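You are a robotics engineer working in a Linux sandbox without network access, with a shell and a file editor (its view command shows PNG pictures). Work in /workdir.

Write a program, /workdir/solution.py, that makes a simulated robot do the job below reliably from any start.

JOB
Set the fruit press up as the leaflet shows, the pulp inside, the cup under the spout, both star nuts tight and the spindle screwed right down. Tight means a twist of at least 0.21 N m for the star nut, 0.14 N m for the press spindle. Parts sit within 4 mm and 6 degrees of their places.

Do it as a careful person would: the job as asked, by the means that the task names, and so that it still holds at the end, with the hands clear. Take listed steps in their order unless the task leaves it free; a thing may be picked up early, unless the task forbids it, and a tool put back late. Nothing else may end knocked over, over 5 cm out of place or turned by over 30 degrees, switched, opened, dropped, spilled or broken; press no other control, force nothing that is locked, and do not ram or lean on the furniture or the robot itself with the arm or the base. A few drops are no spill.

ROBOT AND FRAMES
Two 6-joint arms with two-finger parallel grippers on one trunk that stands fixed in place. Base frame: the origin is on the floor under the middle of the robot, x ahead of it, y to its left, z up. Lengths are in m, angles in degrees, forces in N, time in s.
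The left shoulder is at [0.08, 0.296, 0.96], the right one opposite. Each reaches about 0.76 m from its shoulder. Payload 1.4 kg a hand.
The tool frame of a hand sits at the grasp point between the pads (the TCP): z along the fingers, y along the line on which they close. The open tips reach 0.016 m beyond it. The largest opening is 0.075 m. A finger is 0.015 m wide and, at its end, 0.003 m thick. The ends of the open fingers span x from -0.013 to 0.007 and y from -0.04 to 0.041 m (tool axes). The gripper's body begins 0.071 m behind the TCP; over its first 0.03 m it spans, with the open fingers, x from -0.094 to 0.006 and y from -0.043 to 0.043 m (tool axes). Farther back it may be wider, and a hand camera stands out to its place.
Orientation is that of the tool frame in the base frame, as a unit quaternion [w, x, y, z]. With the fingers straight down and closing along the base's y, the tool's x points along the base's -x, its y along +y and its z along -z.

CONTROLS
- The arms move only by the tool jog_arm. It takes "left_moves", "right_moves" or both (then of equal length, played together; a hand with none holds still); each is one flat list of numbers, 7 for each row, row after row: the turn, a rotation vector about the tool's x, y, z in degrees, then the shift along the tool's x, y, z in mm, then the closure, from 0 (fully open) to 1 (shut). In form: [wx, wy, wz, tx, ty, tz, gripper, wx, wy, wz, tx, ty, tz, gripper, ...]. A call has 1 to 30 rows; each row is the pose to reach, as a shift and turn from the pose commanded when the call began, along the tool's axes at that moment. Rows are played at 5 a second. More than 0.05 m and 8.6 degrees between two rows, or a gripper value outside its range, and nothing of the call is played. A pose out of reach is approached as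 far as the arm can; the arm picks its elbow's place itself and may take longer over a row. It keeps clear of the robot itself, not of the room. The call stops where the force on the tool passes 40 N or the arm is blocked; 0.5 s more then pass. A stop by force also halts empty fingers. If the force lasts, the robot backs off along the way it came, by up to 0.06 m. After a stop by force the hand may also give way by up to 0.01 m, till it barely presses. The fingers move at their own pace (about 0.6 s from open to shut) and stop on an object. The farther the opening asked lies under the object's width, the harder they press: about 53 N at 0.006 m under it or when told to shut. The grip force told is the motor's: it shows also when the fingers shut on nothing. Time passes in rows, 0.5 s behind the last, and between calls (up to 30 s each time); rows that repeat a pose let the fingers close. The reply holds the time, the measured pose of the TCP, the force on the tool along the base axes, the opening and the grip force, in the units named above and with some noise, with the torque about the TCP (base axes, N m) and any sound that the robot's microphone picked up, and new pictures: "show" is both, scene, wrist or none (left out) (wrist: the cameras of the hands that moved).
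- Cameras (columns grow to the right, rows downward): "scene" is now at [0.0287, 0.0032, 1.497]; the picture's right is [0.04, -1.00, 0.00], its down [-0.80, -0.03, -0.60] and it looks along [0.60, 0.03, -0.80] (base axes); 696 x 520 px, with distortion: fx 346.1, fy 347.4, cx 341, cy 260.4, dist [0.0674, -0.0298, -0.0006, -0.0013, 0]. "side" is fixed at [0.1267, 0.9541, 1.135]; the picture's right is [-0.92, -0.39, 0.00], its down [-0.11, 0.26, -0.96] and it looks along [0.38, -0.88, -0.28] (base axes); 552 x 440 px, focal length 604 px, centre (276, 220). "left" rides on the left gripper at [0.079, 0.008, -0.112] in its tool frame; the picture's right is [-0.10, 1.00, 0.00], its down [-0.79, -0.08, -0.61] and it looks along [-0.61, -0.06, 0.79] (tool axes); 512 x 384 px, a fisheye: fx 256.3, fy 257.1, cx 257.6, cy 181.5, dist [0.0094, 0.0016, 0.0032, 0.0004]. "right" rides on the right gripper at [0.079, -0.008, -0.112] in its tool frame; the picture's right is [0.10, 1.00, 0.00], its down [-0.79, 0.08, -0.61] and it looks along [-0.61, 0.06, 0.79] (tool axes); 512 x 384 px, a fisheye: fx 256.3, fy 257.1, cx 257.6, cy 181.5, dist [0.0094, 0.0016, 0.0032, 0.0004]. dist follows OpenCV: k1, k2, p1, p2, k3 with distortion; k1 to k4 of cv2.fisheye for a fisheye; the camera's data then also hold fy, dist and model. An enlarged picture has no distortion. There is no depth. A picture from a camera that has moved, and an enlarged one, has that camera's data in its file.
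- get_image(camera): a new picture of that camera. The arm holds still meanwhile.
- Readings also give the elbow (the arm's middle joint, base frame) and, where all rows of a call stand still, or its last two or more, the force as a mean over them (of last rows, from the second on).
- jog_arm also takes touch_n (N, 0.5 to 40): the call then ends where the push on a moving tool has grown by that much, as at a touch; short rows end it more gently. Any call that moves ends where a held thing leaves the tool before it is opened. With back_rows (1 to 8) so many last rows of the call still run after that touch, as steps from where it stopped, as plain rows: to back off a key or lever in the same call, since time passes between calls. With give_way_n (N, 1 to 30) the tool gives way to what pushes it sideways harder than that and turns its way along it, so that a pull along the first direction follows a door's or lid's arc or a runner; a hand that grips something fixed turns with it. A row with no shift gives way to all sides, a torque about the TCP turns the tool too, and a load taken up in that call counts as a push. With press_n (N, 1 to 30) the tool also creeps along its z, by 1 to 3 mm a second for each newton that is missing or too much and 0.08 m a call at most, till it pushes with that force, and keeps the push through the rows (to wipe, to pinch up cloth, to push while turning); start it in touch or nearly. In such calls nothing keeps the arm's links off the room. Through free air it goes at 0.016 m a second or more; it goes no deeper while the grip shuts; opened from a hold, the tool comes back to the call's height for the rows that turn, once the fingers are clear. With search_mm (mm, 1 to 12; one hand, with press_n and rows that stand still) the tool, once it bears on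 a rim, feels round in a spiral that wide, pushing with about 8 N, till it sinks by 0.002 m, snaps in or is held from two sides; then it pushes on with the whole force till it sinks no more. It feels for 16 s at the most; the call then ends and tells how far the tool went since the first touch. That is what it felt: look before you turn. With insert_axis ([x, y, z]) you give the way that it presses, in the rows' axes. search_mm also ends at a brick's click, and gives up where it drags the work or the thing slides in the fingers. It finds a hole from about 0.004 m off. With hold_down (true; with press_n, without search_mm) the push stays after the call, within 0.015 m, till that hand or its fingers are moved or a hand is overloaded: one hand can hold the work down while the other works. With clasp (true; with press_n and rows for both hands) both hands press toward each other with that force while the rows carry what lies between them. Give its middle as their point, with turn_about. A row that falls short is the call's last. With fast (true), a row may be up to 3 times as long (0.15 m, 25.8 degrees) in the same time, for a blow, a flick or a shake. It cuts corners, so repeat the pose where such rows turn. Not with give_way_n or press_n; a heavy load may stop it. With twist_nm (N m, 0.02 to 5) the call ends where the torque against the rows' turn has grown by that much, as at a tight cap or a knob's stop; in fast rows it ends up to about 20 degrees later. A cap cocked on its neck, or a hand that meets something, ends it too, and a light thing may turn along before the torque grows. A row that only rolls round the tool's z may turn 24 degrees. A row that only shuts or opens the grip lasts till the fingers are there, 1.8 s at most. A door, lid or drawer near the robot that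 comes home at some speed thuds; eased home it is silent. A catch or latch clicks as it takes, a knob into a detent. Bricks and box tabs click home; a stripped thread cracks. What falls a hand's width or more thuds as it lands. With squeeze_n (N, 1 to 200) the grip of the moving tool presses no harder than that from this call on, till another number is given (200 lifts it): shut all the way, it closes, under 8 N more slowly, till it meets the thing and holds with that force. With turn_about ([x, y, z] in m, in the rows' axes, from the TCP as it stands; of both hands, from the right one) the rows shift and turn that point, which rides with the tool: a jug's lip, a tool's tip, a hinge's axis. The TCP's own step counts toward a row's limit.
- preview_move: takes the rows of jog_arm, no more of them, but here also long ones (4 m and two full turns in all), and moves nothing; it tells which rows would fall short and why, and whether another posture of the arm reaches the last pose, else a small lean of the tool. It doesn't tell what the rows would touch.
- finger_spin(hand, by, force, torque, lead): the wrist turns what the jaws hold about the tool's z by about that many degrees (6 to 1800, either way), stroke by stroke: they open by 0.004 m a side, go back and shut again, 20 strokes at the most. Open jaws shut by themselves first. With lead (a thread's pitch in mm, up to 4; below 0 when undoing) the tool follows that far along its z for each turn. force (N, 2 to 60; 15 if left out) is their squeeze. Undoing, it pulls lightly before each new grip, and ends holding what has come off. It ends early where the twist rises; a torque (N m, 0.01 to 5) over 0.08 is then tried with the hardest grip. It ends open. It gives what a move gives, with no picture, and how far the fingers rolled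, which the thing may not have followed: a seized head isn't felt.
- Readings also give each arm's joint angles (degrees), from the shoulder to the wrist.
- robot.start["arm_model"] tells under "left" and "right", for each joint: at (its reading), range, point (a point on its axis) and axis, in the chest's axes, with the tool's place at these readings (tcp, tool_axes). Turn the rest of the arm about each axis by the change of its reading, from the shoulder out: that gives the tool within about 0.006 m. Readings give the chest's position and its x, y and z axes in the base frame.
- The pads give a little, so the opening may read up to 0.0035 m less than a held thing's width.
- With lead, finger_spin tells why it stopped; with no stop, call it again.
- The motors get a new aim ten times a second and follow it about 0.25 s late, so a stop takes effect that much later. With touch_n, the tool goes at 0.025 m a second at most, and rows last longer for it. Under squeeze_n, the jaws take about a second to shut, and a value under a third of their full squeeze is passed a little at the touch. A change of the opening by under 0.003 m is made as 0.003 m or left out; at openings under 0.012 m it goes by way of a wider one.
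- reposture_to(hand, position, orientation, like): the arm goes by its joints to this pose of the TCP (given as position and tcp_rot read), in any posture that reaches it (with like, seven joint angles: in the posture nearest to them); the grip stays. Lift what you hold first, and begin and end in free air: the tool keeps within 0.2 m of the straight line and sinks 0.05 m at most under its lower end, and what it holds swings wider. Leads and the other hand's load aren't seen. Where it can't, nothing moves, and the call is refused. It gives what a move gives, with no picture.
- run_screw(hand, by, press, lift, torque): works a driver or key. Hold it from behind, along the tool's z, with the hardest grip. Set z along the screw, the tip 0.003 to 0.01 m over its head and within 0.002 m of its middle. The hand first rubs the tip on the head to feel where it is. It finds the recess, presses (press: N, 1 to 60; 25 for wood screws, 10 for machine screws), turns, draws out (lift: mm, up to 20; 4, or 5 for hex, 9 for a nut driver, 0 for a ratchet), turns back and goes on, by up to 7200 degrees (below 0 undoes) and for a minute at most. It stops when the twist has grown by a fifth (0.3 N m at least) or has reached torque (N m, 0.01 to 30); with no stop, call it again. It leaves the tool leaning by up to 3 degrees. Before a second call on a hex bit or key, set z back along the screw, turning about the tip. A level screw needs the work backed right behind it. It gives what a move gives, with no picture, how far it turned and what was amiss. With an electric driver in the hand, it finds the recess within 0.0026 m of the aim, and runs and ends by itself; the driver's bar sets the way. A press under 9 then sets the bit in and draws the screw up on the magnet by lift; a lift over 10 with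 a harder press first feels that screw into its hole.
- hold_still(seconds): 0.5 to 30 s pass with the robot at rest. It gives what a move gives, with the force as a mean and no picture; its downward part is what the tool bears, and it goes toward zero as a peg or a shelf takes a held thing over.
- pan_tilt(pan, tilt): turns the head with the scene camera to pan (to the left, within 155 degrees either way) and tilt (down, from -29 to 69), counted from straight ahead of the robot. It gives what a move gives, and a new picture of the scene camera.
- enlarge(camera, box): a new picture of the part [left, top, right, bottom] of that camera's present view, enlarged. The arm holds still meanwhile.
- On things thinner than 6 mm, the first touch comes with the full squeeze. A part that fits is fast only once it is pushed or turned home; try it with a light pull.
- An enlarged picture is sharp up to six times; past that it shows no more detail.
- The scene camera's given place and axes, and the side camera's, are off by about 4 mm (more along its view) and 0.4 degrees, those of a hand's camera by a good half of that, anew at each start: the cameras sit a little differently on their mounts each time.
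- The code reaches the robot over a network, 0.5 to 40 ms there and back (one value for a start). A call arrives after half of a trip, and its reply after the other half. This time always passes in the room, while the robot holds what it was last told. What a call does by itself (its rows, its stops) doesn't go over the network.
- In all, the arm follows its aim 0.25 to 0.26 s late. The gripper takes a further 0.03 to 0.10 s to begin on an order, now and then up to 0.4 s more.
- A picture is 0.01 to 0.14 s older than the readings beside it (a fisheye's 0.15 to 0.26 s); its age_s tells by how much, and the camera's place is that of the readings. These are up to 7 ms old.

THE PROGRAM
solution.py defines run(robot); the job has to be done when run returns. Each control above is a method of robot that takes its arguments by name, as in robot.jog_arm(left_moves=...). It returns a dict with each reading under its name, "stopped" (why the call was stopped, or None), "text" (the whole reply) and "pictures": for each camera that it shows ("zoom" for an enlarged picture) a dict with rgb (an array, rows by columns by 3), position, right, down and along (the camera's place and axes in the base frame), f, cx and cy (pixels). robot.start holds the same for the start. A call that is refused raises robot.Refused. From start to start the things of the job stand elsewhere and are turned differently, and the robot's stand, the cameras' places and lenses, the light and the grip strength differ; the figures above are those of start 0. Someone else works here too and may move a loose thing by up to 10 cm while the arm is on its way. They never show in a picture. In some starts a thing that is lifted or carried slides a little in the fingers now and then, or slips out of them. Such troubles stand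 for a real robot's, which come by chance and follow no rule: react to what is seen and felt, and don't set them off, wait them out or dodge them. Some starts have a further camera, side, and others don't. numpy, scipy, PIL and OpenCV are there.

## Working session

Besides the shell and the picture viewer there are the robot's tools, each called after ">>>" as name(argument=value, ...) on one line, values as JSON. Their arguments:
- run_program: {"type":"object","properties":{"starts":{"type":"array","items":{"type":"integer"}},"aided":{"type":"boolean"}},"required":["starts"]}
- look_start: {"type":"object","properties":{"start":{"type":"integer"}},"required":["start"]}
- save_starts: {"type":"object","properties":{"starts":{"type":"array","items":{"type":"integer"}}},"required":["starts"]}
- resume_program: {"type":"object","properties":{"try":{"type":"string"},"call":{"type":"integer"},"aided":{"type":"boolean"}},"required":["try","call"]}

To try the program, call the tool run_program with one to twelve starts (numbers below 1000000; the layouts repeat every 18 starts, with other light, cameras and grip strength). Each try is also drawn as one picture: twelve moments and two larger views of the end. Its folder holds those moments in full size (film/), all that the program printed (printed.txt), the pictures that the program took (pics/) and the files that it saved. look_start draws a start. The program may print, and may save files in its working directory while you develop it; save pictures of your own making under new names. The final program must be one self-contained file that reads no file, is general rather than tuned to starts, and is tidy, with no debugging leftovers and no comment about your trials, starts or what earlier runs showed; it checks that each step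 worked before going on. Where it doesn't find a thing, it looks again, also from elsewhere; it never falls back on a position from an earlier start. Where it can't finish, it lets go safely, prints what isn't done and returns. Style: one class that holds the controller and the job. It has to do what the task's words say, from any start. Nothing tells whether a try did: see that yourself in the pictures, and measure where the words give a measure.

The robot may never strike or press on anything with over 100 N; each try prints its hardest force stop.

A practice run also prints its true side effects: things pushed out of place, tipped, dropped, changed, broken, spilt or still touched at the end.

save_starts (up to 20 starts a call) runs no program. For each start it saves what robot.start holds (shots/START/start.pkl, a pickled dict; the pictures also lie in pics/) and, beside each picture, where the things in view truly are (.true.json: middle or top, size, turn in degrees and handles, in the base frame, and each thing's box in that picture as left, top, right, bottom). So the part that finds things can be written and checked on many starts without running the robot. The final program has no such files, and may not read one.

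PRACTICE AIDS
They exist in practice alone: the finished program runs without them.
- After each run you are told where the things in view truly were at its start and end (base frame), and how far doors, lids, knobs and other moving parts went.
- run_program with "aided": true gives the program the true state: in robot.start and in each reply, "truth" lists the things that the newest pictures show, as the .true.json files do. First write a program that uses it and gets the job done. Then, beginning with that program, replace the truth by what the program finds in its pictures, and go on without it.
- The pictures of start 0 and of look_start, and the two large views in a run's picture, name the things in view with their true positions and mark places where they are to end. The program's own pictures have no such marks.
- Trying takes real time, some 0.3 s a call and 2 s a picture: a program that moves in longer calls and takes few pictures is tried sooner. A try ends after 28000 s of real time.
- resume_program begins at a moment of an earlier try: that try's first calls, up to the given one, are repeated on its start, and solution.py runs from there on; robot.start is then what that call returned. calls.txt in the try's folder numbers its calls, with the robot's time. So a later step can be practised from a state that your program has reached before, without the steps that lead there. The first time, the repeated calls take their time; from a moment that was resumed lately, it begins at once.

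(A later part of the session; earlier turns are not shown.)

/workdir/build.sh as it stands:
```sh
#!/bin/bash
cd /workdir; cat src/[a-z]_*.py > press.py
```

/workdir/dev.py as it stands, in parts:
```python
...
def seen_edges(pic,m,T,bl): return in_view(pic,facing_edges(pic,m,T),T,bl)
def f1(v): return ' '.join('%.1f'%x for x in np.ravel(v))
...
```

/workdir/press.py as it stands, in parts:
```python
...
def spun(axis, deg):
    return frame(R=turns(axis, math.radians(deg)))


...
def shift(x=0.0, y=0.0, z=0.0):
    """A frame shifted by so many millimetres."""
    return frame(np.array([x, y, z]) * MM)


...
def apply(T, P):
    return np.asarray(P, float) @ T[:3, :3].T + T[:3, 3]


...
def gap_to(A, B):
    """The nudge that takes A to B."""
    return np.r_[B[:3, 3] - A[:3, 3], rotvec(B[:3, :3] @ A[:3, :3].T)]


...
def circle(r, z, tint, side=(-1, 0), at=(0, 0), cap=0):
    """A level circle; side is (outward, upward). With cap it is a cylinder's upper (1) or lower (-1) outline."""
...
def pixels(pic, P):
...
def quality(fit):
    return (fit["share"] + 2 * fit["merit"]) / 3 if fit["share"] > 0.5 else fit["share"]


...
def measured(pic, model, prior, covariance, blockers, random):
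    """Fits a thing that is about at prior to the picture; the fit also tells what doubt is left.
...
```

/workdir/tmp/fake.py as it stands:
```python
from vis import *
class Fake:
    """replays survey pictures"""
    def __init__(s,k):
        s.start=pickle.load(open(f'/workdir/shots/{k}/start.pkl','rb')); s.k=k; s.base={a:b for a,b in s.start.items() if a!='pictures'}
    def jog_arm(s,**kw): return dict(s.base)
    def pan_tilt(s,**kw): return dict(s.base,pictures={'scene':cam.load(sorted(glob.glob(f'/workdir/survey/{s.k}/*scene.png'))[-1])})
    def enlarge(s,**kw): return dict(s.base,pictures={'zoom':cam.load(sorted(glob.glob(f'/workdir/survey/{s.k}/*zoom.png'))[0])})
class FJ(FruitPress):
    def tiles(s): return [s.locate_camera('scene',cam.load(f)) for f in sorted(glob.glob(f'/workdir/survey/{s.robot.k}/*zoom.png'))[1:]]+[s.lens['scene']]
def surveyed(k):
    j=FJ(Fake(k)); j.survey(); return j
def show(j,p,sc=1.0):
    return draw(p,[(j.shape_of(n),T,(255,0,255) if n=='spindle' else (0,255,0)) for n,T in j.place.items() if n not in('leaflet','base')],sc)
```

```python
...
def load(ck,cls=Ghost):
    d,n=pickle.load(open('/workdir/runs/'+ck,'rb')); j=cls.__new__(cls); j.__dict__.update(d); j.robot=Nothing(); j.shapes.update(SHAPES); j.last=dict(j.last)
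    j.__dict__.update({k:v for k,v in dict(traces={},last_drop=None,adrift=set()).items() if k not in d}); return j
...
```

```bash
cd /workdir && cat src/j_screw.py src/k_job.py; cat dev.py
```

```text
    # ------------------------------------------------------------ screwing

    def sweep(self, name):
        """The hand and grip that turn a seated thing farthest at ease, and the turns at which they begin, come in and end."""
        yaws, best = np.arange(360, 0, -7.5), (-np.inf,)
        turnings = np.array([spun(2, a) for a in yaws])
        top = self.place[name]
        stops = np.array([top, raised(top, THREADS[kind_of(name)][0] - self.seated[name][2, 3] / MM), raised(top, 22)])
        for h, grip in itertools.product(HANDS, GRIPS[kind_of(name)][4:15]):
            tools, openings = stops[None] @ turnings[:, None] @ grip["pose"], np.full(len(yaws), grip["opening"])
            ease = ((self.room_in_joints(h, self.joints_at(h, tools[:, :2])).min(1) - 8) / 2).clip(max=1)
            worth = np.tile(np.where(self.efforts(h, tools[:, :2], openings, [name]) < 1.3, ease, -np.inf), 2)
            entries = np.tile(self.efforts(h, tools[:, 2:], openings, [name]), 2)
            for first, n in itertools.product(range(len(yaws)), range(6, 26)):
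                score, entry = worth[first:first + n].sum() - 12 * grip["cost"], np.argmin(entries[first:first + n])
                if score > best[0] and entries[first + entry] < 2:
                    best = (score, h, grip, yaws[first] - 7.5 * np.array([0, entry, n - 1]))
        if len(best) == 1:
            raise RuntimeError(f"the {name} cannot be reached for turning")
        return best[1:]

    def twist(self, h, name):
        """The torque about a thing's axis with which the motors turn it clockwise, their friction included."""
        lever = self.tool(h)[:3, 3] - self.place[name][:3, 3]
        return self.last[h + "_ft_torque"][2] + np.cross(lever, self.last[h + "_force"])[2]

    def sink(self, name, z):
        """Notes the height of a screwed part."""
        self.seated[name] = frame((*self.seated[name][:2, 3], max(z, THREADS[kind_of(name)][0]) * MM))
        self.put_base(self.place["base"])

    def sight_screw(self, h, name):
        """Measures the press anew and gives the height of the screwed part, if it is seen."""
        self.loosen_base()
        pic = self.picture(h, self.bounds(name, margin=0.05))
        if not self.sight_base(pic):
            raise RuntimeError("the press is not where it was")
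        fit = self.measure(pic, name, self.place[name], doubt((0.3, 0.3, 2), 0.5))
        return (fit["frame"][2, 3] - self.table) / MM if fit["share"] > 0.4 else None

    def screw(self, name):
        """Runs a nut or the spindle down, stroke by stroke with a light grip, and then tightens it."""
        end, pitch, torque = THREADS[kind_of(name)]
        h, grip, (first, entry, last) = self.sweep(name)
        lead = pitch * (first - last) / 360

        def height():
            return self.seated[name][2, 3] / MM

        def tool_at(yaw):
            return self.place[name] @ spun(2, yaw) @ grip["pose"]

        def swing(to, lead=0.0, rest=3, **options):
            start = entry + wrap(heading((inv(self.place[name]) @ self.tool(h))[:3, 1]) - 90 - entry)
            tools = [raised(tool_at(start + (to - start) * t), -lead * t) for t in np.linspace(0, 1, 40)]
            return self.play(h, self.paced(h, self.joints_at(h, tools), 12 if options.get("fast") else 7), rest, **options)

        def centred(yaw):
            return self.settle(h, tool_at(yaw) @ shift(*PAD), spread((3, 3, 1.8), 3), shift(*PAD), 2)

        def grasp(squeeze):
            if not self.grasp(h, grip, squeeze):
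                self.lose(name, "is not between the fingers")

        def tight(twists):
            return max(np.mean(twists[-2:]), twists[-1] - 0.06) >= torque

        def tighten():
            swing(first, fast=True)
            swing(first - 12)
            friction, yaw, twists = max(0.12, self.twist(h, name)), first - 12, [0.0]
            grasp(60)
            while yaw > max(last, first - (50 if max(twists) > 0.12 else 26)) and not tight(twists):
                yaw -= float(np.clip((torque - twists[-1]) / 0.12, 1, 3))
                self.play(h, [self.joints_at(h, tool_at(yaw))], 2, free=False)
                twists.append(self.twist(h, name) - friction)
            swing(yaw + 4, rest=1, free=False)
            self.set_opening(h, grip["opening"])
            return tight(twists) or np.mean(twists[-4:]) >= 0.87 * torque

        self.opening[h] = grip["opening"]
        self.go(h, self.joints_at(h, raised(tool_at(entry), 22)))
        self.sight_screw(h, name)
        self.glide(h, tool_at(entry), 6, rest=0)
        for stroke in range(math.ceil(2 * (height() - end + 3) / lead)):
            swing(first, fast=True)
            if stroke % 4 == 3:
                self.sink(name, (height() + (self.sight_screw(h, name) or height())) / 2)
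            if not centred(first):
                self.fix_aim(h)
                if not centred(first) and not centred(first):
                    raise RuntimeError(f"the fingers do not get around the {name}")
            grasp(18)
            manner = {"twist_nm": 0.1} if height() - lead < end + 1.5 else {"fast": True}
            free = swing(last, lead, 1, free=False, press=1.0, **manner)
            self.set_opening(h, grip["opening"])
            self.sink(name, height() - lead * free)
            if not free and tighten():
                break
        else:
            raise RuntimeError(f"the {name} does not get tight")
        swing(entry, fast=True)
        self.glide(h, raised(tool_at(entry), 22), 7)
        if (self.sight_screw(h, name) or end) > end + 3:
            raise RuntimeError(f"the {name} is stuck before it is right down")
        self.sink(name, end)

    # ------------------------------------------------------------ the job

    def draw_back(self):
        """Takes the hands out of whatever they are in, and parks them."""
        for h in HANDS:
            if not self.parked(h):
                if not self.carried(h) and self.opening[h] == 0:
                    self.set_opening(h, min(self.gap(h) + 14, FULL_OPENING))
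                self.withdraw(h, 40)
                self.park(h)

    def persist(self, attempt, *args):
        """Repeats an attempt until it tells that it is done; after a mishap the hands draw back and the press is measured anew."""
        troubled = False
        for _ in range(TRIES):
            try:
                if troubled:
                    self.draw_back()
                    self.find_base()
                troubled = False
                if attempt(*args):
                    return
            except RuntimeError as trouble:
                print(f"Trying again: {trouble}.")
                troubled = True
        raise RuntimeError("too many attempts have failed")

    def sits_on(self, name, target):
        return name in self.seated and np.allclose(self.seated[name][:2, 3], target["pose"][:2, 3])

    def advance(self, name, target):
        """Takes a thing one move nearer to the target, and screws it down if it has a thread. Tells whether that is done."""
        if not self.held and not self.sits_on(name, target):
            if self.whole(name) not in self.place:
                self.find(self.whole(name))
            if self.is_at(name, target):
                self.note_seated(name, target)
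            else:
                self.take(name, *self.choose(name, target))
        if self.held:
            self.put_down()
        if self.sits_on(name, target) and kind_of(name) in THREADS:
            self.screw(name)
        return self.sits_on(name, target)

    def prepare(self):
        if not self.racked:
            self.survey()
        for h in HANDS:
            self.calibrate(h)
        if "rack" not in self.place:
            self.find("rack")
        return True

    def fit_staves(self):
        for slot in self.slot_order():
            plan = self.easiest("stave", self.takes(*self.racked), slot)
            self.persist(self.advance, plan["name"] if plan else next(iter(self.racked)), slot)

    def fit_spindle(self):
        """The spindle's heading needs a closer look than the head's before a grip is chosen."""
        self.forget("spindle")
        self.persist(self.advance, "spindle", SEATS["spindle"])

    def present_spout(self):
        """Tells whether a hand can set the cup under the spout. If none can, the press is drawn round a little by a post."""
        if any(way and way["effort"] < 2.5 for h in HANDS for way in self.ways_to_put(h, "cup", SEATS["cup"], GRIPS["cup"])):
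            return True
        base = self.place["base"]
        h = min(HANDS, key=lambda h: norm(self.shoulder[h] - self.place.get("cup", base)[:3, 3]))
        side = np.sign(apply(inv(base), self.shoulder[h])[1])
        post, options = np.array([0, side * POST_Y, 85]), []
        bases = [base @ shift(y=-side * SWIVEL_PIVOT) @ spun(2, side * a) @ shift(y=side * SWIVEL_PIVOT) for a in np.linspace(0, SWIVEL, 24)]
        for grip in grips(post, range(0, 360, 10), range(54, 85, 6), 14, 34):
            tools = [frame(apply(B, post * MM) - apply(base, post * MM)) @ base @ grip["pose"] for B in bases]
            ends = np.array([[tools[k] @ shift(z=-40), tools[k]] for k in (0, -1)])
            effort = self.efforts(h, ends[:1], np.array([34])) + self.efforts(h, ends[1:], np.array([34]), ["base", *self.seated])
            options.append((effort[0] + abs((base @ grip["pose"])[:3, 2] @ base[:3, 0]), grip, tools))
        effort, grip, tools = min(options, key=lambda option: option[0])
        if effort == np.inf:
            raise RuntimeError("neither the spout nor a post is within reach")
        self.opening[h] = grip["opening"]
        self.go(h, self.joints_at(h, tools[0] @ shift(z=-40)))
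        self.glide(h, tools[0], 6)
        if self.grasp(h, grip, 15):
            self.play(h, self.joints_at(h, tools), 3, free=False)
            self.put_base(frame((self.tool(h) - tools[-1])[:3, 3] * [1, 1, 0]) @ bases[-1])
            self.loosen_base(6.0, 4.0)
            self.set_opening(h, grip["opening"])
        self.glide(h, self.tool(h) @ shift(z=-40), 6, free=False)
        self.park(h)
        self.find_base()
        return False

    def fit_cup(self):
        self.persist(self.present_spout)
        self.persist(self.advance, "cup", SEATS["cup"])

    def steps(self):
        def fitting(name, target=None):
            return functools.partial(self.persist, self.advance, name, target or SEATS[name])

        return [("finding the parts", functools.partial(self.persist, self.prepare)), ("the strainer", fitting("strainer")),
                ("the pulp", fitting("parcel")), ("the staves", self.fit_staves), ("the hoop", fitting("hoop")),
                ("the pressing plate", fitting("plate")), ("the cross beam", fitting("beam")),
                ("the first star nut", fitting("nut0", STUDS[0])), ("the second star nut", fitting("nut1", STUDS[1])),
                ("the spindle", self.fit_spindle), ("the cup", self.fit_cup)]

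    def let_go(self):
        """Sets down what is held and takes the hands away."""
        self.draw_back()
        if self.held:
            self.held["stops"] = self.spots(self.held["name"])
            self.put_down()
            self.draw_back()

    def run(self):
        steps = self.steps()
        try:
            while steps:
                steps[0][1]()
                steps.pop(0)
        except Exception as trouble:
            print(f"Stopped: {trouble}. Not done: {', '.join(name for name, _ in steps)}.")
        else:
            print("The press is set up.")
        try:
            self.let_go()
        except Exception as trouble:
            print(f"The hands are not clear: {trouble}.")


def run(robot):
    FruitPress(robot).run()
import os
os.environ['OPENBLAS_NUM_THREADS']='1'
import sys,pickle,time,faulthandler,traceback; sys.path.insert(0,'/workdir')
import press
from press import *
cv2.setNumThreads(1)
np.set_printoptions(suppress=True,linewidth=200,precision=2)
D=np.degrees; RAD=np.radians; U1=spread(1,1)
def watchdog(sec): faulthandler.dump_traceback_later(sec,exit=True,file=open('watchdog.txt','w'))
def slim(p): return {k:v for k,v in p.items() if not isinstance(k,tuple) and k!='colours'}
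class Counting:
    def __init__(s,robot,n=0): s._r=robot; s.start=robot.start; s.Refused=robot.Refused; s.n=n; s.truth=None; s.base=None
    def __getattr__(s,k):
        f=getattr(s._r,k)
        def g(**kw):
            s.n+=1; r=f(**kw)
            if r.get('truth'): s.truth=r['truth']
            return r
        return g
def seen_edges(pic,m,T,bl): return in_view(pic,facing_edges(pic,m,T),T,bl)
def f1(v): return ' '.join('%.1f'%x for x in np.ravel(v))
_bf=press.best_fit; SH=[0]
def _best(*a):
    r=_bf(*a); SH[0]=r['share']; return r
press.best_fit=_best
class Dev(FruitPress):
    """logs everything"""
    LOG=None; pics=[]
    def log(s,*a): print('[%d %.0fs]'%(s.robot.n,s.last['t']),*a,file=Dev.LOG)
    def picture(s,c,P=None):
        p=super().picture(c,P); p['n']=s.robot.n; return p
    def keep(s,pic,tag,model,T,prior,bl):
        E=seen_edges(pic,model,T,bl); pic.setdefault('marks',[]).append(pixels(pic,apply(T,E[:,:3])))
        im=pic['rgb'][:,:,::-1].copy()
        for U,c in zip(pic['marks'],[(255,255,0),(0,255,0),(255,0,255)]*5):
            for u in U-.5: cv2.circle(im,(int(u[0]*8),int(u[1]*8)),6,c,-1,cv2.LINE_AA,3)
        os.makedirs('fit',exist_ok=True); cv2.imwrite('fit/%04d.jpg'%pic.get('n',0),im)
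        pickle.dump((slim(pic),tag,model,prior,T,bl),open('fit/%04d_%s.pkl'%(pic.get('n',0),tag),'wb'))
    def sight_base(s,pic,*a,**k):
        e,_=s.apparent_base(pic,s.cal); f0=pic['frame']; b0=s.place['base']; ok=super().sight_base(pic,*a,**k)
        s.log('  base',pic['camera'],ok,'share %.2f'%SH[0],'moved',f1(gap_to(e,f0@inv(pic['frame'])@s.place['base'])/U1),'| base',f1(gap_to(b0,s.place['base'])[[0,1,2,5]]/U1[[0,1,2,5]]))
        s.keep(pic,'base',s.model_of('base'),s.place['base'],e,s.blockers(pic,*s.parts_of('base'))); return ok
    def measure(s,pic,name,prior,cov,*a,**k):
        f=super().measure(pic,name,prior,cov,*a,**k); T=f['frame']; s.log('  measure',name,'%.2f/%.2f'%(f['share'],f['merit']),f1(gap_to(prior,T)/U1))
        s.keep(pic,name,s.model_of(name),T,(prior,cov),s.blockers(pic,*s.parts_of(name))); return f
    def glide(s,h,T,*a,**k):
        pt=s.held['grip'] if s.held else np.eye(4); d=gap_to(s.tool(h),T); ok=super().glide(h,T,*a,**k)
        if k.get('rest',3): s.log('  glide',f1(d[:3]*1e3),'err',f1(gap_to(T@pt,s.tool(h)@pt)/U1),'F',f1(s.last[h+'_force']),s.last['stopped'] or '')
        return ok
    def settle(s,h,goal,tol,point=np.eye(4),*a,**k):
        n=s.robot.n; e=gap_to(goal,s.tool(h)@point)/U1; ok=super().settle(h,goal,tol,point,*a,**k); s.robot.n>n and s.log('  settle',ok,s.robot.n-n,f1(e),'->',f1(gap_to(goal,s.tool(h)@point)/U1)); return ok
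    def close(s,h,sq):
        n=s.robot.n; g=super().close(h,sq); s.log('  close',s.robot.n-n,'gap %.1f'%g,s.last[h+'_grasp_force']); return g
    def note(s,r):
        if r.get('stopped') or 'ound' in r.get('text','').replace('round',''): s.log('  !!',r.get('stopped'),[l for l in r.get('text','').split('\n') if 'ound' in l][:2])
        return super().note(r)
    def save(s,tag):
        d={k:v for k,v in s.__dict__.items() if k!='robot'}; d['lens']={c:slim(p) for c,p in s.lens.items()}
        os.makedirs('ck',exist_ok=True); pickle.dump((d,s.robot.n),open(f'ck/{tag}.pkl','wb')); s.log('CHECKPOINT',tag,'cpu %.0f'%time.process_time())
def boot(robot,cls,ck=None,sec=3000):
    watchdog(sec); Dev.LOG=open('log.txt','w',buffering=1)
    if not ck: return cls(Counting(robot))
    d,n=pickle.load(open('/workdir/runs/'+ck,'rb')); j=cls.__new__(cls); j.__dict__.update(d); j.robot=Counting(robot,n); j.shapes.update(SHAPES); j.__dict__.update({k:v for k,v in dict(traces={},tried=[],last_drop=None,adrift=set()).items() if k not in d}); return j
def tilt_of(g): return round(math.degrees(math.atan2(np.hypot(*g['pose'][:2,2]),-g['pose'][2,2])))
def say(p): return f"{p['hand']} tilt {tilt_of(p['grip'])} w {p['grip']['width']} drop {p['drop']} via {p['approach'][0]} effort {p['effort']:.1f}"
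def _twist(s,h,name):
    M=FruitPress.twist(s,h,name)
    if getattr(s,'_tn',0)!=s.robot.n: s._tn=s.robot.n; s.log('  twist %.2f'%M,'yaw %.1f'%heading((inv(s.place[name])@s.tool(h))[:3,1]),'off',f1(apply(inv(s.place[name])@s.tool(h),PAD*MM)*1e3),'gap %.1f'%s.gap(h))
    return M
Dev.twist=_twist
def _ss(s,h,name):
    z=FruitPress.sight_screw(s,h,name); s.log('  screw seen',z,'counted %.1f'%(s.seated[name][2,3]/MM)); return z
Dev.sight_screw=_ss
def _sw(s,name):
    r=FruitPress.sweep(s,name); s.log('sweep',name,r[0],tilt_of(r[1]),r[2]); return r
Dev.sweep=_sw
def _wrap(fn,fmt):
    def w(s,*a,**k):
        r=getattr(FruitPress,fn)(s,*a,**k); s.log(fmt(s,r,*a,**k)); return r
    setattr(Dev,fn,w)
def slotno(t): return next((f'slot{i}' for i,x in enumerate(SLOTS) if x is t),'spot' if t.get('loose') else 'seat')
_wrap("choose",lambda s,r,name,t,*a:f"CHOOSE {name} -> {slotno(r[1])} {say(r[0])} at {f1(s.place[name][:2,3]*1e3)}")
_wrap('sits',lambda s,r,h,name,t:f"SITS {name} {r}")
_wrap('seen_inside',lambda s,r,*a:f"  seen_inside {r}")
_wrap('sight',lambda s,r,pic,name,*a:f"  sight {pic['camera']} {name} {r}")
_wrap('find',lambda s,r,name:f"FOUND {name} {f1(s.place[name][:3,3]*1e3)} lean {lean(s.place[name]):.0f}")
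_wrap('survey',lambda s,r:"SURVEY "+' '.join(f"{n}({s.place[n][0,3]*1e3:.0f},{s.place[n][1,3]*1e3:.0f})" if n in s.place else n+'(??)' for n in ('base',*LOOSE))+f" yaw {heading(s.place['base'][:3,0]):.0f}")
def _print(*a):
    print(*a); e=sys.exc_info()[1]; print('PRINT',*a,traceback.format_exc()[-900:] if e and not isinstance(e,RuntimeError) else '',file=Dev.LOG)
press.print=_print
def _persist(s,attempt,*a):
    if a and a[0] in s.seated and kind_of(a[0]) in THREADS and a[0] in getattr(s,'finished',()): return
    if attempt.__name__=='prepare' and s.calibrated==set(HANDS): return
    if a and a[0] in s.seated and kind_of(a[0]) not in THREADS: return
    FruitPress.persist(s,attempt,*a); s.finished=(*getattr(s,'finished',()),*a[:1]); s.save('%02d'%len(s.seated))
    if len(s.seated)>=getattr(s,'stop_at',99): raise KeyboardInterrupt
Dev.persist=_persist
def _fs(s):
    if 'spindle' not in s.seated: s.forget('spindle')
    s.persist(s.advance,'spindle',SEATS['spindle'])
Dev.fit_spindle=_fs
def _fst(s):
    if s.racked: FruitPress.fit_staves(s)
Dev.fit_staves=_fst
_wrap('inspect',lambda s,r,name,p,*a:f"inspect {name} {f1(p[:2]*1e3)} {r} "+(f1(s.place[name][:3,3]*1e3) if r else ''))
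_wrap('fix_aim',lambda s,r,h:f'  fix_aim {s.adrift}')
def go_on(j,last=99):
    j.stop_at=last
    if not hasattr(j,'finished'): j.finished=tuple(j.seated)
    try: j.run(); j.log('END cpu %.0f'%time.process_time())
    except KeyboardInterrupt: j.log('STOP')
    except Exception as e: j.log('FAILED',traceback.format_exc()[-900:])
    try: j.overview(0,56); j.picture('scene',j.bounds('base',margin=.04))
    except Exception: pass

TRUE={'stave':('stave',45),'strainer':('strainer',9),'parcel':('pulp',27),'hoop':('hoop',8),'plate':('plate',17),'beam':('beam',12)}
def versus(s,name,T,h):
    """estimate minus truth, relative to the base: along the camera's level line of sight, across it, up"""
    tr=s.robot.truth
    if not tr or kind_of(name) not in TRUE: return ''
    tr=tr['things'] if isinstance(tr,dict) else tr
    b=[t for t in tr if t['name']=='press base']; s.robot.base=b[0] if b else s.robot.base
    if not s.robot.base: return ''
    key,z=TRUE[kind_of(name)]; c=apply(T,[0,0,z*MM]); B=s.place['base']; off=np.array(s.robot.base['centre'])-apply(B,[.03,0,.0985])
    ts=[t for t in tr if key in t['name']]
    if not ts: return ''
    t=min(ts,key=lambda t:norm(np.array(t['centre'])-c)); e=(c+off-t['centre'])/MM; u=unit((c-apply(s.tool(h),s.camera_place[h]))*[1,1,0])
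    return f"TRUTH {name} {f1([e@u,e@np.cross(UP,u),e[2]])} tilt {t['tilt']} est {lean(T):.1f} yaw {(heading(T[:3,0])-heading(B[:3,0])-t.get('yaw',0)+s.robot.base.get('yaw',0)+45)%90-45:.1f} off {f1(off/MM)}"
_wrap('measure_held',lambda s,r,pic:'  held '+f1(np.sqrt(np.diag(s.held['doubt']))/U1)+' '+versus(s,s.held['name'],s.held_frame(),s.held['hand']))
_wrap('look_at',lambda s,r,h,name:'  looked '+versus(s,name,s.place[name],h))
_wrap('sits',lambda s,r,h,name,t:f"SITS {name} {r} "+(f1(gap_to(s.target_frame(t),s.place[name])[:3]/MM)+' target'+versus(s,name,s.target_frame(t),h)))
def _rest(s,h):
    n=s.robot.n; q=s.q[h]; FruitPress.come_to_rest(s,h)
    if s.robot.n>n+1: s.log('  rest',s.robot.n-n,f1(D(s.q[h]-q)),'q',f1(D(q)))
Dev.come_to_rest=_rest
def implied(s,h):
    """aim minus reading, by the motors' force"""
    J=jacobian(s.shoulder[h],s.q[h],s.read[h][:3,3]); return -(J[:3].T@s.last[h+'_force']+J[3:].T@s.last[h+'_ft_torque'])/JOINT_STIFFNESS
class Verbose(Dev):
    N=40
    def send(s,h,aims,path=(),**o):
        n=s.robot.n; ok=super().send(h,aims,path,**o); A=D(np.array(aims))
        s.log('   send',len(aims),{k:v for k,v in o.items()},'room %.1f'%joint_room(np.array(aims)).min(),'end %.1f'%joint_room(s.aim[h]),'| aim-q',f1(D(s.aim[h]-s.q[h])),'| implied',f1(D(implied(s,h))),'| q',f1(D(s.q[h])),'' if ok else s.last['text'][:300].replace('\n',' '))
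        s.cnt=getattr(s,'cnt',0)+1
        if s.cnt>s.N: raise KeyboardInterrupt
        return ok
```

```bash
cd /workdir && cat tmp/hp2.py; ls runs | tail -15; (timeout 400 python tmp/g1.py 12 17 2>&1 | tail -30)
```

```text
from ghost import *
ims=[]
for f in sys.argv[1:]:
    pic,tag,model,(prior,cov),T,bl=pickle.load(open('/workdir/runs/'+f,'rb')); pic=dict(pic); rnd=np.random.default_rng(0)
    for k in (1,4,9):
        t0=time.process_time(); r=measured(pic,model,prior,cov*k,bl,rnd); print(f,k,'%.2f/%.2f'%(r['share'],r['merit']),f1(gap_to(prior,r['frame'])/U1),'sd',f1(np.sqrt(np.diag(cov*k))/U1))
    im=pic['rgb'][:,:,::-1].copy()
    for u in pixels(pic,apply(r['frame'],seen_edges(pic,model,r['frame'],bl)[:,:3])): cv2.circle(im,(int(u[0]),int(u[1])),1,(0,255,0),-1)
    ims.append(im)
cv2.imwrite('m.png',np.hstack(ims))
038_start31
039_start31
040_start31
041_start39
041_start41
041_start44
041_start45
041_start46
041_start47
041_start48
041_start49
041_start51
041_start53
041_start58
041_start60
12 cpu 70 rows 5419 spi:l66/0=1.1 cup:r18/0=0.7 n=19  r30:135 l24:158 l48:142 The press is set up.
17 cpu 70 rows 5446 spi:l72/0=1.9 cup:r54/0=1.0 n=19  r18:158 l42:135 r42:142 The press is set up.
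```

```bash
cd /workdir && grep -n -A45 "CHOOSE hoop" runs/041_start51/log.txt | cut -c1-170 | head -90; nproc; uptime
```

```text
485:[578 1003s] CHOOSE hoop -> seat right tilt 48 w 15.5 drop 7 via (0, 0, 30) effort 1.7 at 646.8 -194.6
486-[581 1012s]   fix_aim set()
487-[583 1019s]   fix_aim set()
488-[586 1022s]   rest 3 0.0 0.3 -0.5 0.3 0.1 -0.0 q 2.4 59.6 62.6 40.2 46.5 -66.6
489-[587 1022s]   measure hoop 0.76/0.76 0.8 -1.9 -1.0 0.2 0.0 -0.0
490-[587 1022s]   looked 
491-[588 1024s]   glide 0.8 -1.2 -30.4 err -0.7 0.0 -1.3 -0.1 0.5 -0.0 F -1.7 0.8 3.1 
492-[589 1026s]   glide 0.7 -0.0 -11.9 err 0.3 0.2 1.2 -0.0 -0.3 0.0 F 0.3 -0.5 3.1 
493-[590 1028s]   settle True 1 0.4 0.2 1.2 -0.0 -0.3 0.0 -> 0.5 -0.5 0.7 -0.3 0.0 -0.4
494-[591 1029s]   close 1 gap 15.9 34.2
495-[595 1040s]   fix_aim set()
496-[597 1041s]   measure hoop 0.65/0.62 -0.4 -0.9 -0.3 3.3 -3.9 -0.7
497-[597 1041s]   measure hoop 0.63/0.60 -0.4 -1.0 -0.3 3.4 -4.0 -0.7
498-[597 1041s]   held 0.5 0.6 0.9 0.8 0.5 0.7 
499-[599 1049s]   fix_aim set()
500-[601 1051s]   rest 2 0.0 0.3 -0.6 0.3 0.0 -0.1 q 28.5 70.9 21.7 56.0 20.4 -22.7
501-[602 1051s]   base right True share 0.68 moved 0.7 -0.7 0.5 0.0 -0.0 -0.0 | base 0.4 0.0 -0.2 0.0
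502-[602 1051s]   measure hoop 0.13/0.33 0.0 -0.0 0.1 -0.3 0.2 0.0
503-[602 1051s]   measure hoop 0.40/0.45 -0.9 -1.5 6.7 -7.5 6.9 1.3
504-[602 1051s]   held 0.6 0.6 1.1 1.0 0.7 0.7 
505-[603 1055s]   glide 17.6 0.6 31.2 err -8.8 -2.5 -12.1 -1.1 2.3 -0.2 F 7.2 4.7 -2.3 
506-[605 1057s]   rest 2 -0.0 0.1 -0.4 0.2 0.0 -0.0 q 27.9 65.3 29.4 49.8 19.9 -22.2
507-[606 1057s]   base right True share 0.66 moved 0.5 0.1 0.7 0.0 -0.0 0.0 | base 0.2 0.2 -0.1 0.0
508-[606 1057s]   measure hoop 0.31/0.34 0.1 0.1 -0.3 -0.1 0.3 0.2
509-[606 1057s]   measure hoop 0.39/0.41 -0.6 -0.7 5.1 -7.5 7.5 1.5
510-[606 1057s]   held 0.7 0.7 1.2 1.1 0.9 0.7 
511-[610 1064s]   settle True 4 -9.2 -2.6 -11.9 -1.1 2.3 -0.2 -> 0.3 0.2 -1.5 0.2 0.3 -1.6
512-[611 1065s]   glide -1.1 -1.4 -7.4 err -0.3 -0.8 1.2 0.1 0.2 -0.3 F 11.5 6.5 -0.5 
513-[621 1076s]   rest 8 -0.0 -0.1 -0.1 0.1 0.0 -0.0 q 26.9 60.6 32.7 48.6 20.2 -22.8
514-[622 1076s]   base right True share 0.55 moved 0.2 0.2 0.3 0.0 -0.0 0.0 | base 0.1 0.1 0.0 0.0
515-[622 1076s]   measure hoop 0.40/0.40 -0.8 0.1 2.1 1.1 -0.0 -0.0
516-[622 1076s]   measure hoop 0.45/0.45 -5.2 -0.1 3.8 -2.4 -3.9 0.0
517-[622 1076s]   measure hoop 0.41/0.41 -5.2 -1.6 1.9 2.2 -1.8 0.0
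518-[622 1076s]   sight right hoop False
519-[622 1076s] SITS hoop False -0.1 -0.1 0.0 target
520-PRINT Trying again: the hoop is not seen in its place. 
521-[625 1086s]   fix_aim set()
522-[627 1087s]   base scene True share 0.82 moved -0.6 0.0 0.1 0.0 -0.0 -0.0 | base -0.5 -0.0 -0.0 -0.0
523-[629 1088s]   base scene True share 0.84 moved -0.1 -0.0 0.0 0.0 -0.0 -0.0 | base -0.0 -0.0 0.0 -0.0
524-[630 1088s]   measure hoop 0.39/0.39 -0.0 -1.7 -0.2 -0.1 -0.7 0.0
525-[630 1088s]   measure hoop 0.77/0.77 -4.0 -1.7 -1.7 2.1 -11.3 0.0
526-[630 1088s]   sight scene hoop True
527-[631 1088s]   measure hoop 0.00/0.00 0.0 0.0 0.0 0.0 0.0 -0.0
528-[631 1088s]   measure hoop 0.00/0.00 0.0 0.0 0.0 0.0 0.0 -0.0
529-[631 1088s]   measure hoop 0.04/0.08 -0.2 44.4 -0.1 -0.0 -0.0 0.0
530-[631 1088s]   sight scene hoop False
--
537:[641 1098s] CHOOSE hoop -> seat left tilt 54 w 15.5 drop 7 via (0, 0, 30) effort 1.5 at 631.8 -1.7
538-[643 1103s]   fix_aim set()
539-[645 1104s]   measure hoop 0.65/0.63 -2.8 0.2 1.1 0.2 0.1 1.4
540-[645 1104s]   looked 
541-[646 1106s]   glide -4.2 -1.0 -21.0 err 0.7 0.6 2.1 -0.2 -0.3 -0.1 F 1.0 1.6 3.4 
542-[647 1109s]   glide -0.7 -0.6 -24.8 err 0.1 0.1 0.7 -0.0 -0.2 0.1 F 1.1 -0.6 3.9 
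543-[648 1110s]   close 1 gap 16.1 33.4
544-[651 1115s]   fix_aim set()
545-[653 1117s]   rest 2 0.0 -0.0 -0.0 -0.0 -0.2 0.1 q -30.3 40.1 83.6 -3.9 26.1 -9.2
546-[654 1117s]   measure hoop 0.91/0.86 0.6 0.0 -1.1 0.9 0.8 1.1
547-[654 1117s]   held 0.7 0.9 1.1 1.0 0.5 0.6 
548-[656 1121s]   fix_aim set()
549-[659 1124s]   rest 3 -0.0 0.1 -0.2 0.2 -0.0 -0.0 q -30.6 45.7 65.0 20.2 30.9 -23.3
550-[660 1124s]   base left True share 0.71 moved -0.3 0.2 -0.2 -0.0 0.0 0.2 | base -0.1 -0.1 -0.0 0.1
551-[660 1124s]   measure hoop 0.94/0.89 -0.2 -0.3 0.1 -0.1 -0.0 -0.2
552-[660 1124s]   held 0.6 0.8 1.0 1.0 0.5 0.6 
553-[661 1127s]   glide 0.8 0.7 -29.0 err -1.2 -0.9 -0.4 0.0 0.1 -0.3 F 0.4 -0.4 3.2 
554-[663 1128s]   base left True share 0.69 moved -0.1 -0.2 -0.1 0.0 0.0 0.0 | base -0.0 -0.1 -0.0 0.0
555-[663 1128s]   measure hoop 0.81/0.77 0.0 -0.1 -0.2 0.0 0.1 0.0
556-[663 1128s]   measure hoop 0.81/0.77 -0.3 -0.2 -0.3 -0.1 0.1 -0.2
557-[663 1128s]   held 0.6 0.8 0.9 1.0 0.5 0.6 
558-[664 1130s]   settle True 1 -1.1 -0.6 -0.9 0.1 0.2 -0.3 -> -0.3 -0.3 0.1 -0.3 0.1 0.3
559-[665 1132s]   glide 0.6 0.3 -8.4 err 0.5 -0.6 -0.0 -0.1 0.2 0.3 F -0.5 -0.7 3.1 
560-[669 1138s]   rest 2 -0.0 -0.1 0.1 -0.1 0.0 0.1 q -30.4 46.2 65.8 19.0 31.3 -23.8
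561-[670 1138s]   base left True share 0.62 moved -0.2 -0.3 -0.1 -0.0 0.0 -0.0 | base -0.1 -0.1 0.0 -0.0
562-[670 1138s]   measure hoop 0.69/0.68 -2.0 -0.5 -0.6 0.3 -0.3 -0.0
563-[670 1138s]   sight left hoop True
564-[670 1138s] SITS hoop True -2.0 -0.5 -0.6 target
565-[670 1138s] CHECKPOINT 13 cpu 112
566-[670 1138s] CHOOSE plate -> seat right tilt 54 w 25.5 drop 0 via (0, 0, 54) effort 1.6 at 517.9 -253.3
567-[673 1147s]   fix_aim set()
568-[675 1154s]   fix_aim set()
569-[677 1155s]   measure plate 0.95/0.95 2.5 -0.2 -0.3 -0.2 0.0 0.0
570-[677 1155s]   looked 
571-[678 1157s]   glide -0.4 1.7 -29.0 err 2.4 0.8 2.9 0.2 -0.8 0.0 F -2.6 -1.5 3.4 
572-[680 1160s]   settle True 2 2.5 0.8 3.0 0.2 -0.8 0.0 -> 1.1 0.6 1.9 0.1 -0.4 0.0
573-[681 1162s]   glide -1.1 -0.6 -21.8 err -0.1 -0.0 1.3 -0.0 -0.0 -0.0 F -4.1 -1.0 4.5 
574-[682 1164s]   settle True 1 -0.1 -0.0 1.3 -0.0 -0.0 -0.0 -> 0.3 0.0 0.6 0.6 0.2 0.7
575-[683 1166s]   close 1 gap 25.1 34.5
576-[686 1172s]   fix_aim set()
577-[688 1173s]   measure plate 0.95/0.87 1.4 0.2 0.3 -0.9 -0.8 0.1
578-[688 1173s]   held 0.5 0.4 0.9 0.7 0.6 0.5 
579-[691 1182s]   fix_aim set()
2
 02:35:01 up  9:07,  0 users,  load average: 1.42, 1.02, 0.71
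```

```bash
cd /workdir/tmp && ls ../runs/041_start51/fit | grep -E "060[0-9]|059" ; cat > hp3.py <<'E'
from ghost import *
ims=[]
for f in sys.argv[1:]:
    pic,tag,model,(prior,cov),T,bl=pickle.load(open('/workdir/runs/'+f,'rb')); pic=dict(pic); rnd=np.random.default_rng(0)
    tool=[b[1] for b in bl if abs(b[2]+1.5*MM)<1e-9][0]
    grip=inv(tool)@prior; best=None
    for ax,a in [(1,0),(1,-12),(1,12),(1,-24),(1,24),(1,-36),(1,36),(0,10),(0,-10)]:
        P=tool@shift(*PAD)@spun(ax,a)@inv(shift(*PAD))@grip
        r=measured(pic,model,P,cov,bl,rnd); g=gap_to(grip,inv(tool)@r['frame'])/U1
        print(f,ax,a,'%.2f/%.2f'%(r['share'],r['merit']),f1(g))
        if best is None or quality(r)>quality(best): best=r
    im=pic['rgb'][:,:,::-1].copy()
    for u in pixels(pic,apply(best['frame'],seen_edges(pic,model,best['frame'],bl)[:,:3])): cv2.circle(im,(int(u[0]),int(u[1])),1,(0,255,0),-1)
    ims.append(im)
cv2.imwrite('m.png',np.hstack(ims))
E
timeout 200 python hp3.py 041_start51/fit/0597_hoop.pkl 041_start51/fit/0602_hoop.pkl 041_start51/fit/0606_hoop.pkl
```

```text
0597.jpg
0597_hoop.pkl
0602.jpg
0602_base.pkl
0602_hoop.pkl
0606.jpg
0606_base.pkl
0606_hoop.pkl
041_start51/fit/0597_hoop.pkl 1 0 0.62/0.60 0.8 -0.4 -0.6 1.1 -5.1 0.3
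041_start51/fit/0597_hoop.pkl 1 -12 0.60/0.59 2.1 0.3 -1.6 0.8 -3.7 0.7
041_start51/fit/0597_hoop.pkl 1 12 0.43/0.44 4.0 0.1 2.0 -0.9 -0.5 0.5
041_start51/fit/0597_hoop.pkl 1 -24 0.62/0.60 0.8 -0.4 -0.7 0.9 -5.1 0.1
041_start51/fit/0597_hoop.pkl 1 24 0.64/0.61 1.1 -0.1 -1.3 1.1 -4.8 0.7
041_start51/fit/0597_hoop.pkl 1 -36 0.62/0.60 0.9 -0.1 -1.0 0.7 -5.0 0.1
041_start51/fit/0597_hoop.pkl 1 36 0.38/0.38 -2.3 -0.8 -9.6 3.3 16.5 0.7
041_start51/fit/0597_hoop.pkl 0 10 0.61/0.59 1.1 0.3 -1.4 2.2 -4.9 1.4
041_start51/fit/0597_hoop.pkl 0 -10 0.51/0.51 -7.8 1.5 -1.1 -4.6 0.5 -0.6
041_start51/fit/0602_hoop.pkl 1 0 0.39/0.44 -2.7 0.3 -6.3 -1.5 10.2 0.4
041_start51/fit/0602_hoop.pkl 1 -12 0.36/0.42 -1.9 0.2 -6.9 -0.3 10.5 0.3
041_start51/fit/0602_hoop.pkl 1 12 0.33/0.33 -0.1 -0.0 -4.1 -0.2 13.6 -0.2
041_start51/fit/0602_hoop.pkl 1 -24 0.29/0.37 -9.3 -0.5 -6.0 2.8 -26.3 -0.6
041_start51/fit/0602_hoop.pkl 1 24 0.34/0.44 2.2 -0.7 -11.5 3.9 25.1 0.4
041_start51/fit/0602_hoop.pkl 1 -36 0.28/0.38 -6.7 -0.0 2.7 0.3 -34.7 0.0
041_start51/fit/0602_hoop.pkl 1 36 0.51/0.50 1.1 -0.1 -11.6 0.4 32.4 1.2
041_start51/fit/0602_hoop.pkl 0 10 0.34/0.39 -10.4 -0.7 -17.6 9.4 -7.4 0.3
041_start51/fit/0602_hoop.pkl 0 -10 0.25/0.41 3.5 2.4 9.3 -10.0 11.2 1.0
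041_start51/fit/0606_hoop.pkl 1 0 0.38/0.41 2.7 0.2 5.6 -0.4 -5.2 0.0
041_start51/fit/0606_hoop.pkl 1 -12 0.33/0.36 1.5 0.1 3.6 -1.3 -2.6 0.3
041_start51/fit/0606_hoop.pkl 1 12 0.36/0.39 -1.5 0.1 -5.4 -0.3 11.0 0.1
041_start51/fit/0606_hoop.pkl 1 -24 0.39/0.41 -2.5 0.3 -4.5 -1.9 10.4 0.6
041_start51/fit/0606_hoop.pkl 1 24 0.32/0.34 -3.4 0.2 -5.1 -1.4 9.3 -0.2
041_start51/fit/0606_hoop.pkl 1 -36 0.28/0.39 -9.6 0.1 4.9 -1.4 -38.4 0.2
041_start51/fit/0606_hoop.pkl 1 36 0.46/0.48 4.6 -0.7 -15.6 3.1 47.2 0.8
041_start51/fit/0606_hoop.pkl 0 10 0.32/0.37 -11.3 -1.1 -21.1 13.1 -10.9 0.6
041_start51/fit/0606_hoop.pkl 0 -10 0.45/0.46 -5.8 2.1 -2.3 -8.1 8.4 0.6
```

View /workdir/tmp/m.png

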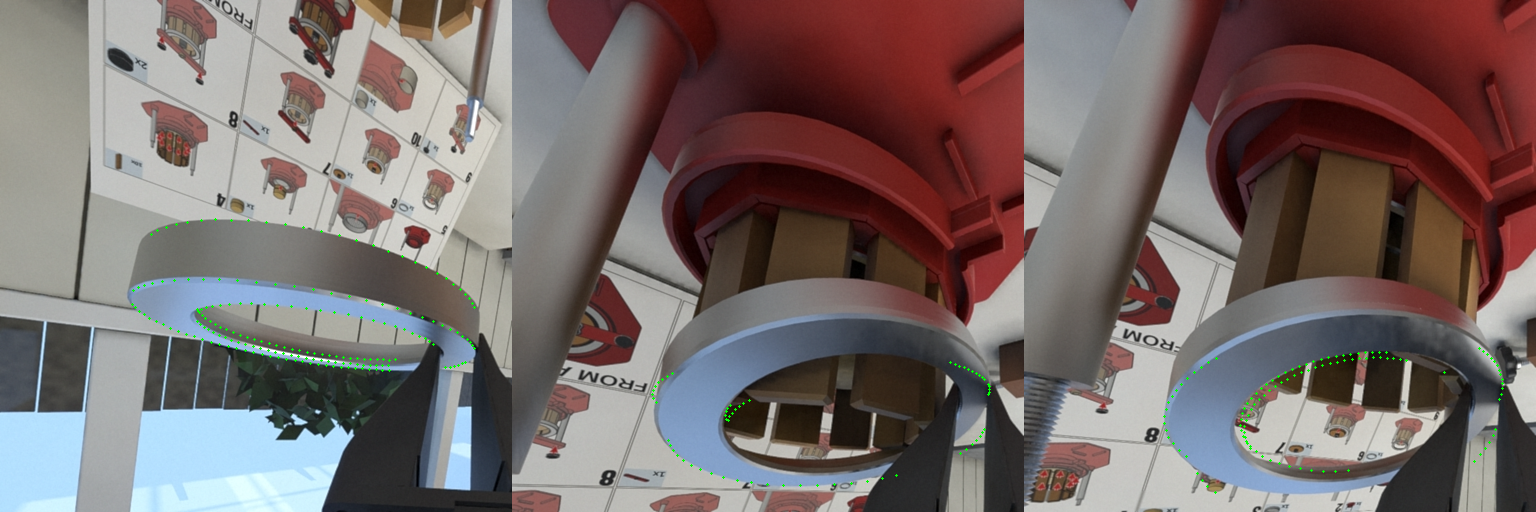

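```bash
cd /workdir && ls runs/041_start51 | head -30; tail -5 runs/041_start51/calls.txt | cut -c1-300; cat tmp/tw.py; cat tmp/ends.py; ls runs/041_start51/film; df -h /workdir | tail -1; du -sh runs
```

```text
calls.txt
ck
film
film.png
fit
log.txt
pics
printed.txt
solution.py
watchdog.txt
1609 3143.3 s jog_arm
1610 3144.8 s jog_arm
1611 3145.5 s reposture_to
1612 3146.5 s pan_tilt
1613 3146.6 s enlarge
import sys,glob,re
for r in sorted(glob.glob(f'/workdir/runs/{sys.argv[1]}_*')):
    L=open(r+'/log.txt').read().split('\n'); out=[]; cur=None
    for l in L:
        if ' sweep ' in l: cur={'n':l.split()[3],'h':l.split()[4][0],'runs':[],'seen':[],'last':-9}; out.append(cur)
        m=re.match(r'\[(\d+) .*twist (\S+) yaw',l)
        if m:
            if not cur['runs'] or prev!='t': cur['runs'].append([])
            cur['runs'][-1].append(float(m[2])); prev='t'
        elif 'close' in l and cur and cur['runs'] and len(cur['runs'][-1])==1: pass
        else: prev='x'
        m=re.search(r'screw seen (\S+)',l)
        if m: cur['seen'].append(m[1][:5])
    for c in out:
        t=c['runs'][-1] if c['runs'] else [0]; print(r[-2:],c['n'],c['h'],'tightens',len(c['runs']),'base %.2f'%t[0],'last',t[-5:],'prev max',max([max(x[1:] or [0])-x[0] for x in c['runs'][:-1]] or [0]).__round__(2),'seen',c['seen'][-1:])
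import sys,glob,os,cv2,numpy as np
ims=[]
for r in sorted(glob.glob(f'/workdir/runs/{sys.argv[1]}_*')):
    if r[-2:] in sys.argv[2:]: continue
    f=sorted([f for f in os.listdir(r+'/pics') if f.endswith('png')],key=lambda f:int(f.split('_')[0]))[-1]; im=cv2.imread(r+'/pics/'+f); h,w=im.shape[:2]
    im=cv2.resize(im[:,w//2-int(h*.42):w//2+int(h*.42)],(380,452),interpolation=cv2.INTER_AREA); cv2.putText(im,r[-7:],(3,16),0,.6,(0,0,255),2); ims.append(im)
n=4 if len(ims)>10 else 5 if len(ims)>8 else 4; ims+= [0*ims[0]]*(-len(ims)%n)
cv2.imwrite('m.png',np.vstack([np.hstack(ims[k:k+n]) for k in range(0,len(ims),n)]))
00_0s.png
01_106s.png
02_169s.png
03_338s.png
04_652s.png
05_893s.png
06_1147s.png
07_1411s.png
08_1934s.png
09_2637s.png
10_2926s.png
11_3147s.png
/dev/vda        252G   20G   62G  25% /
19G	runs
```

```bash
cd /workdir && ./build.sh && cp -r src old/src_042 && rm -rf runs/02[0-4]_* 2>/dev/null; du -sh runs
```

```text
11G	runs
```

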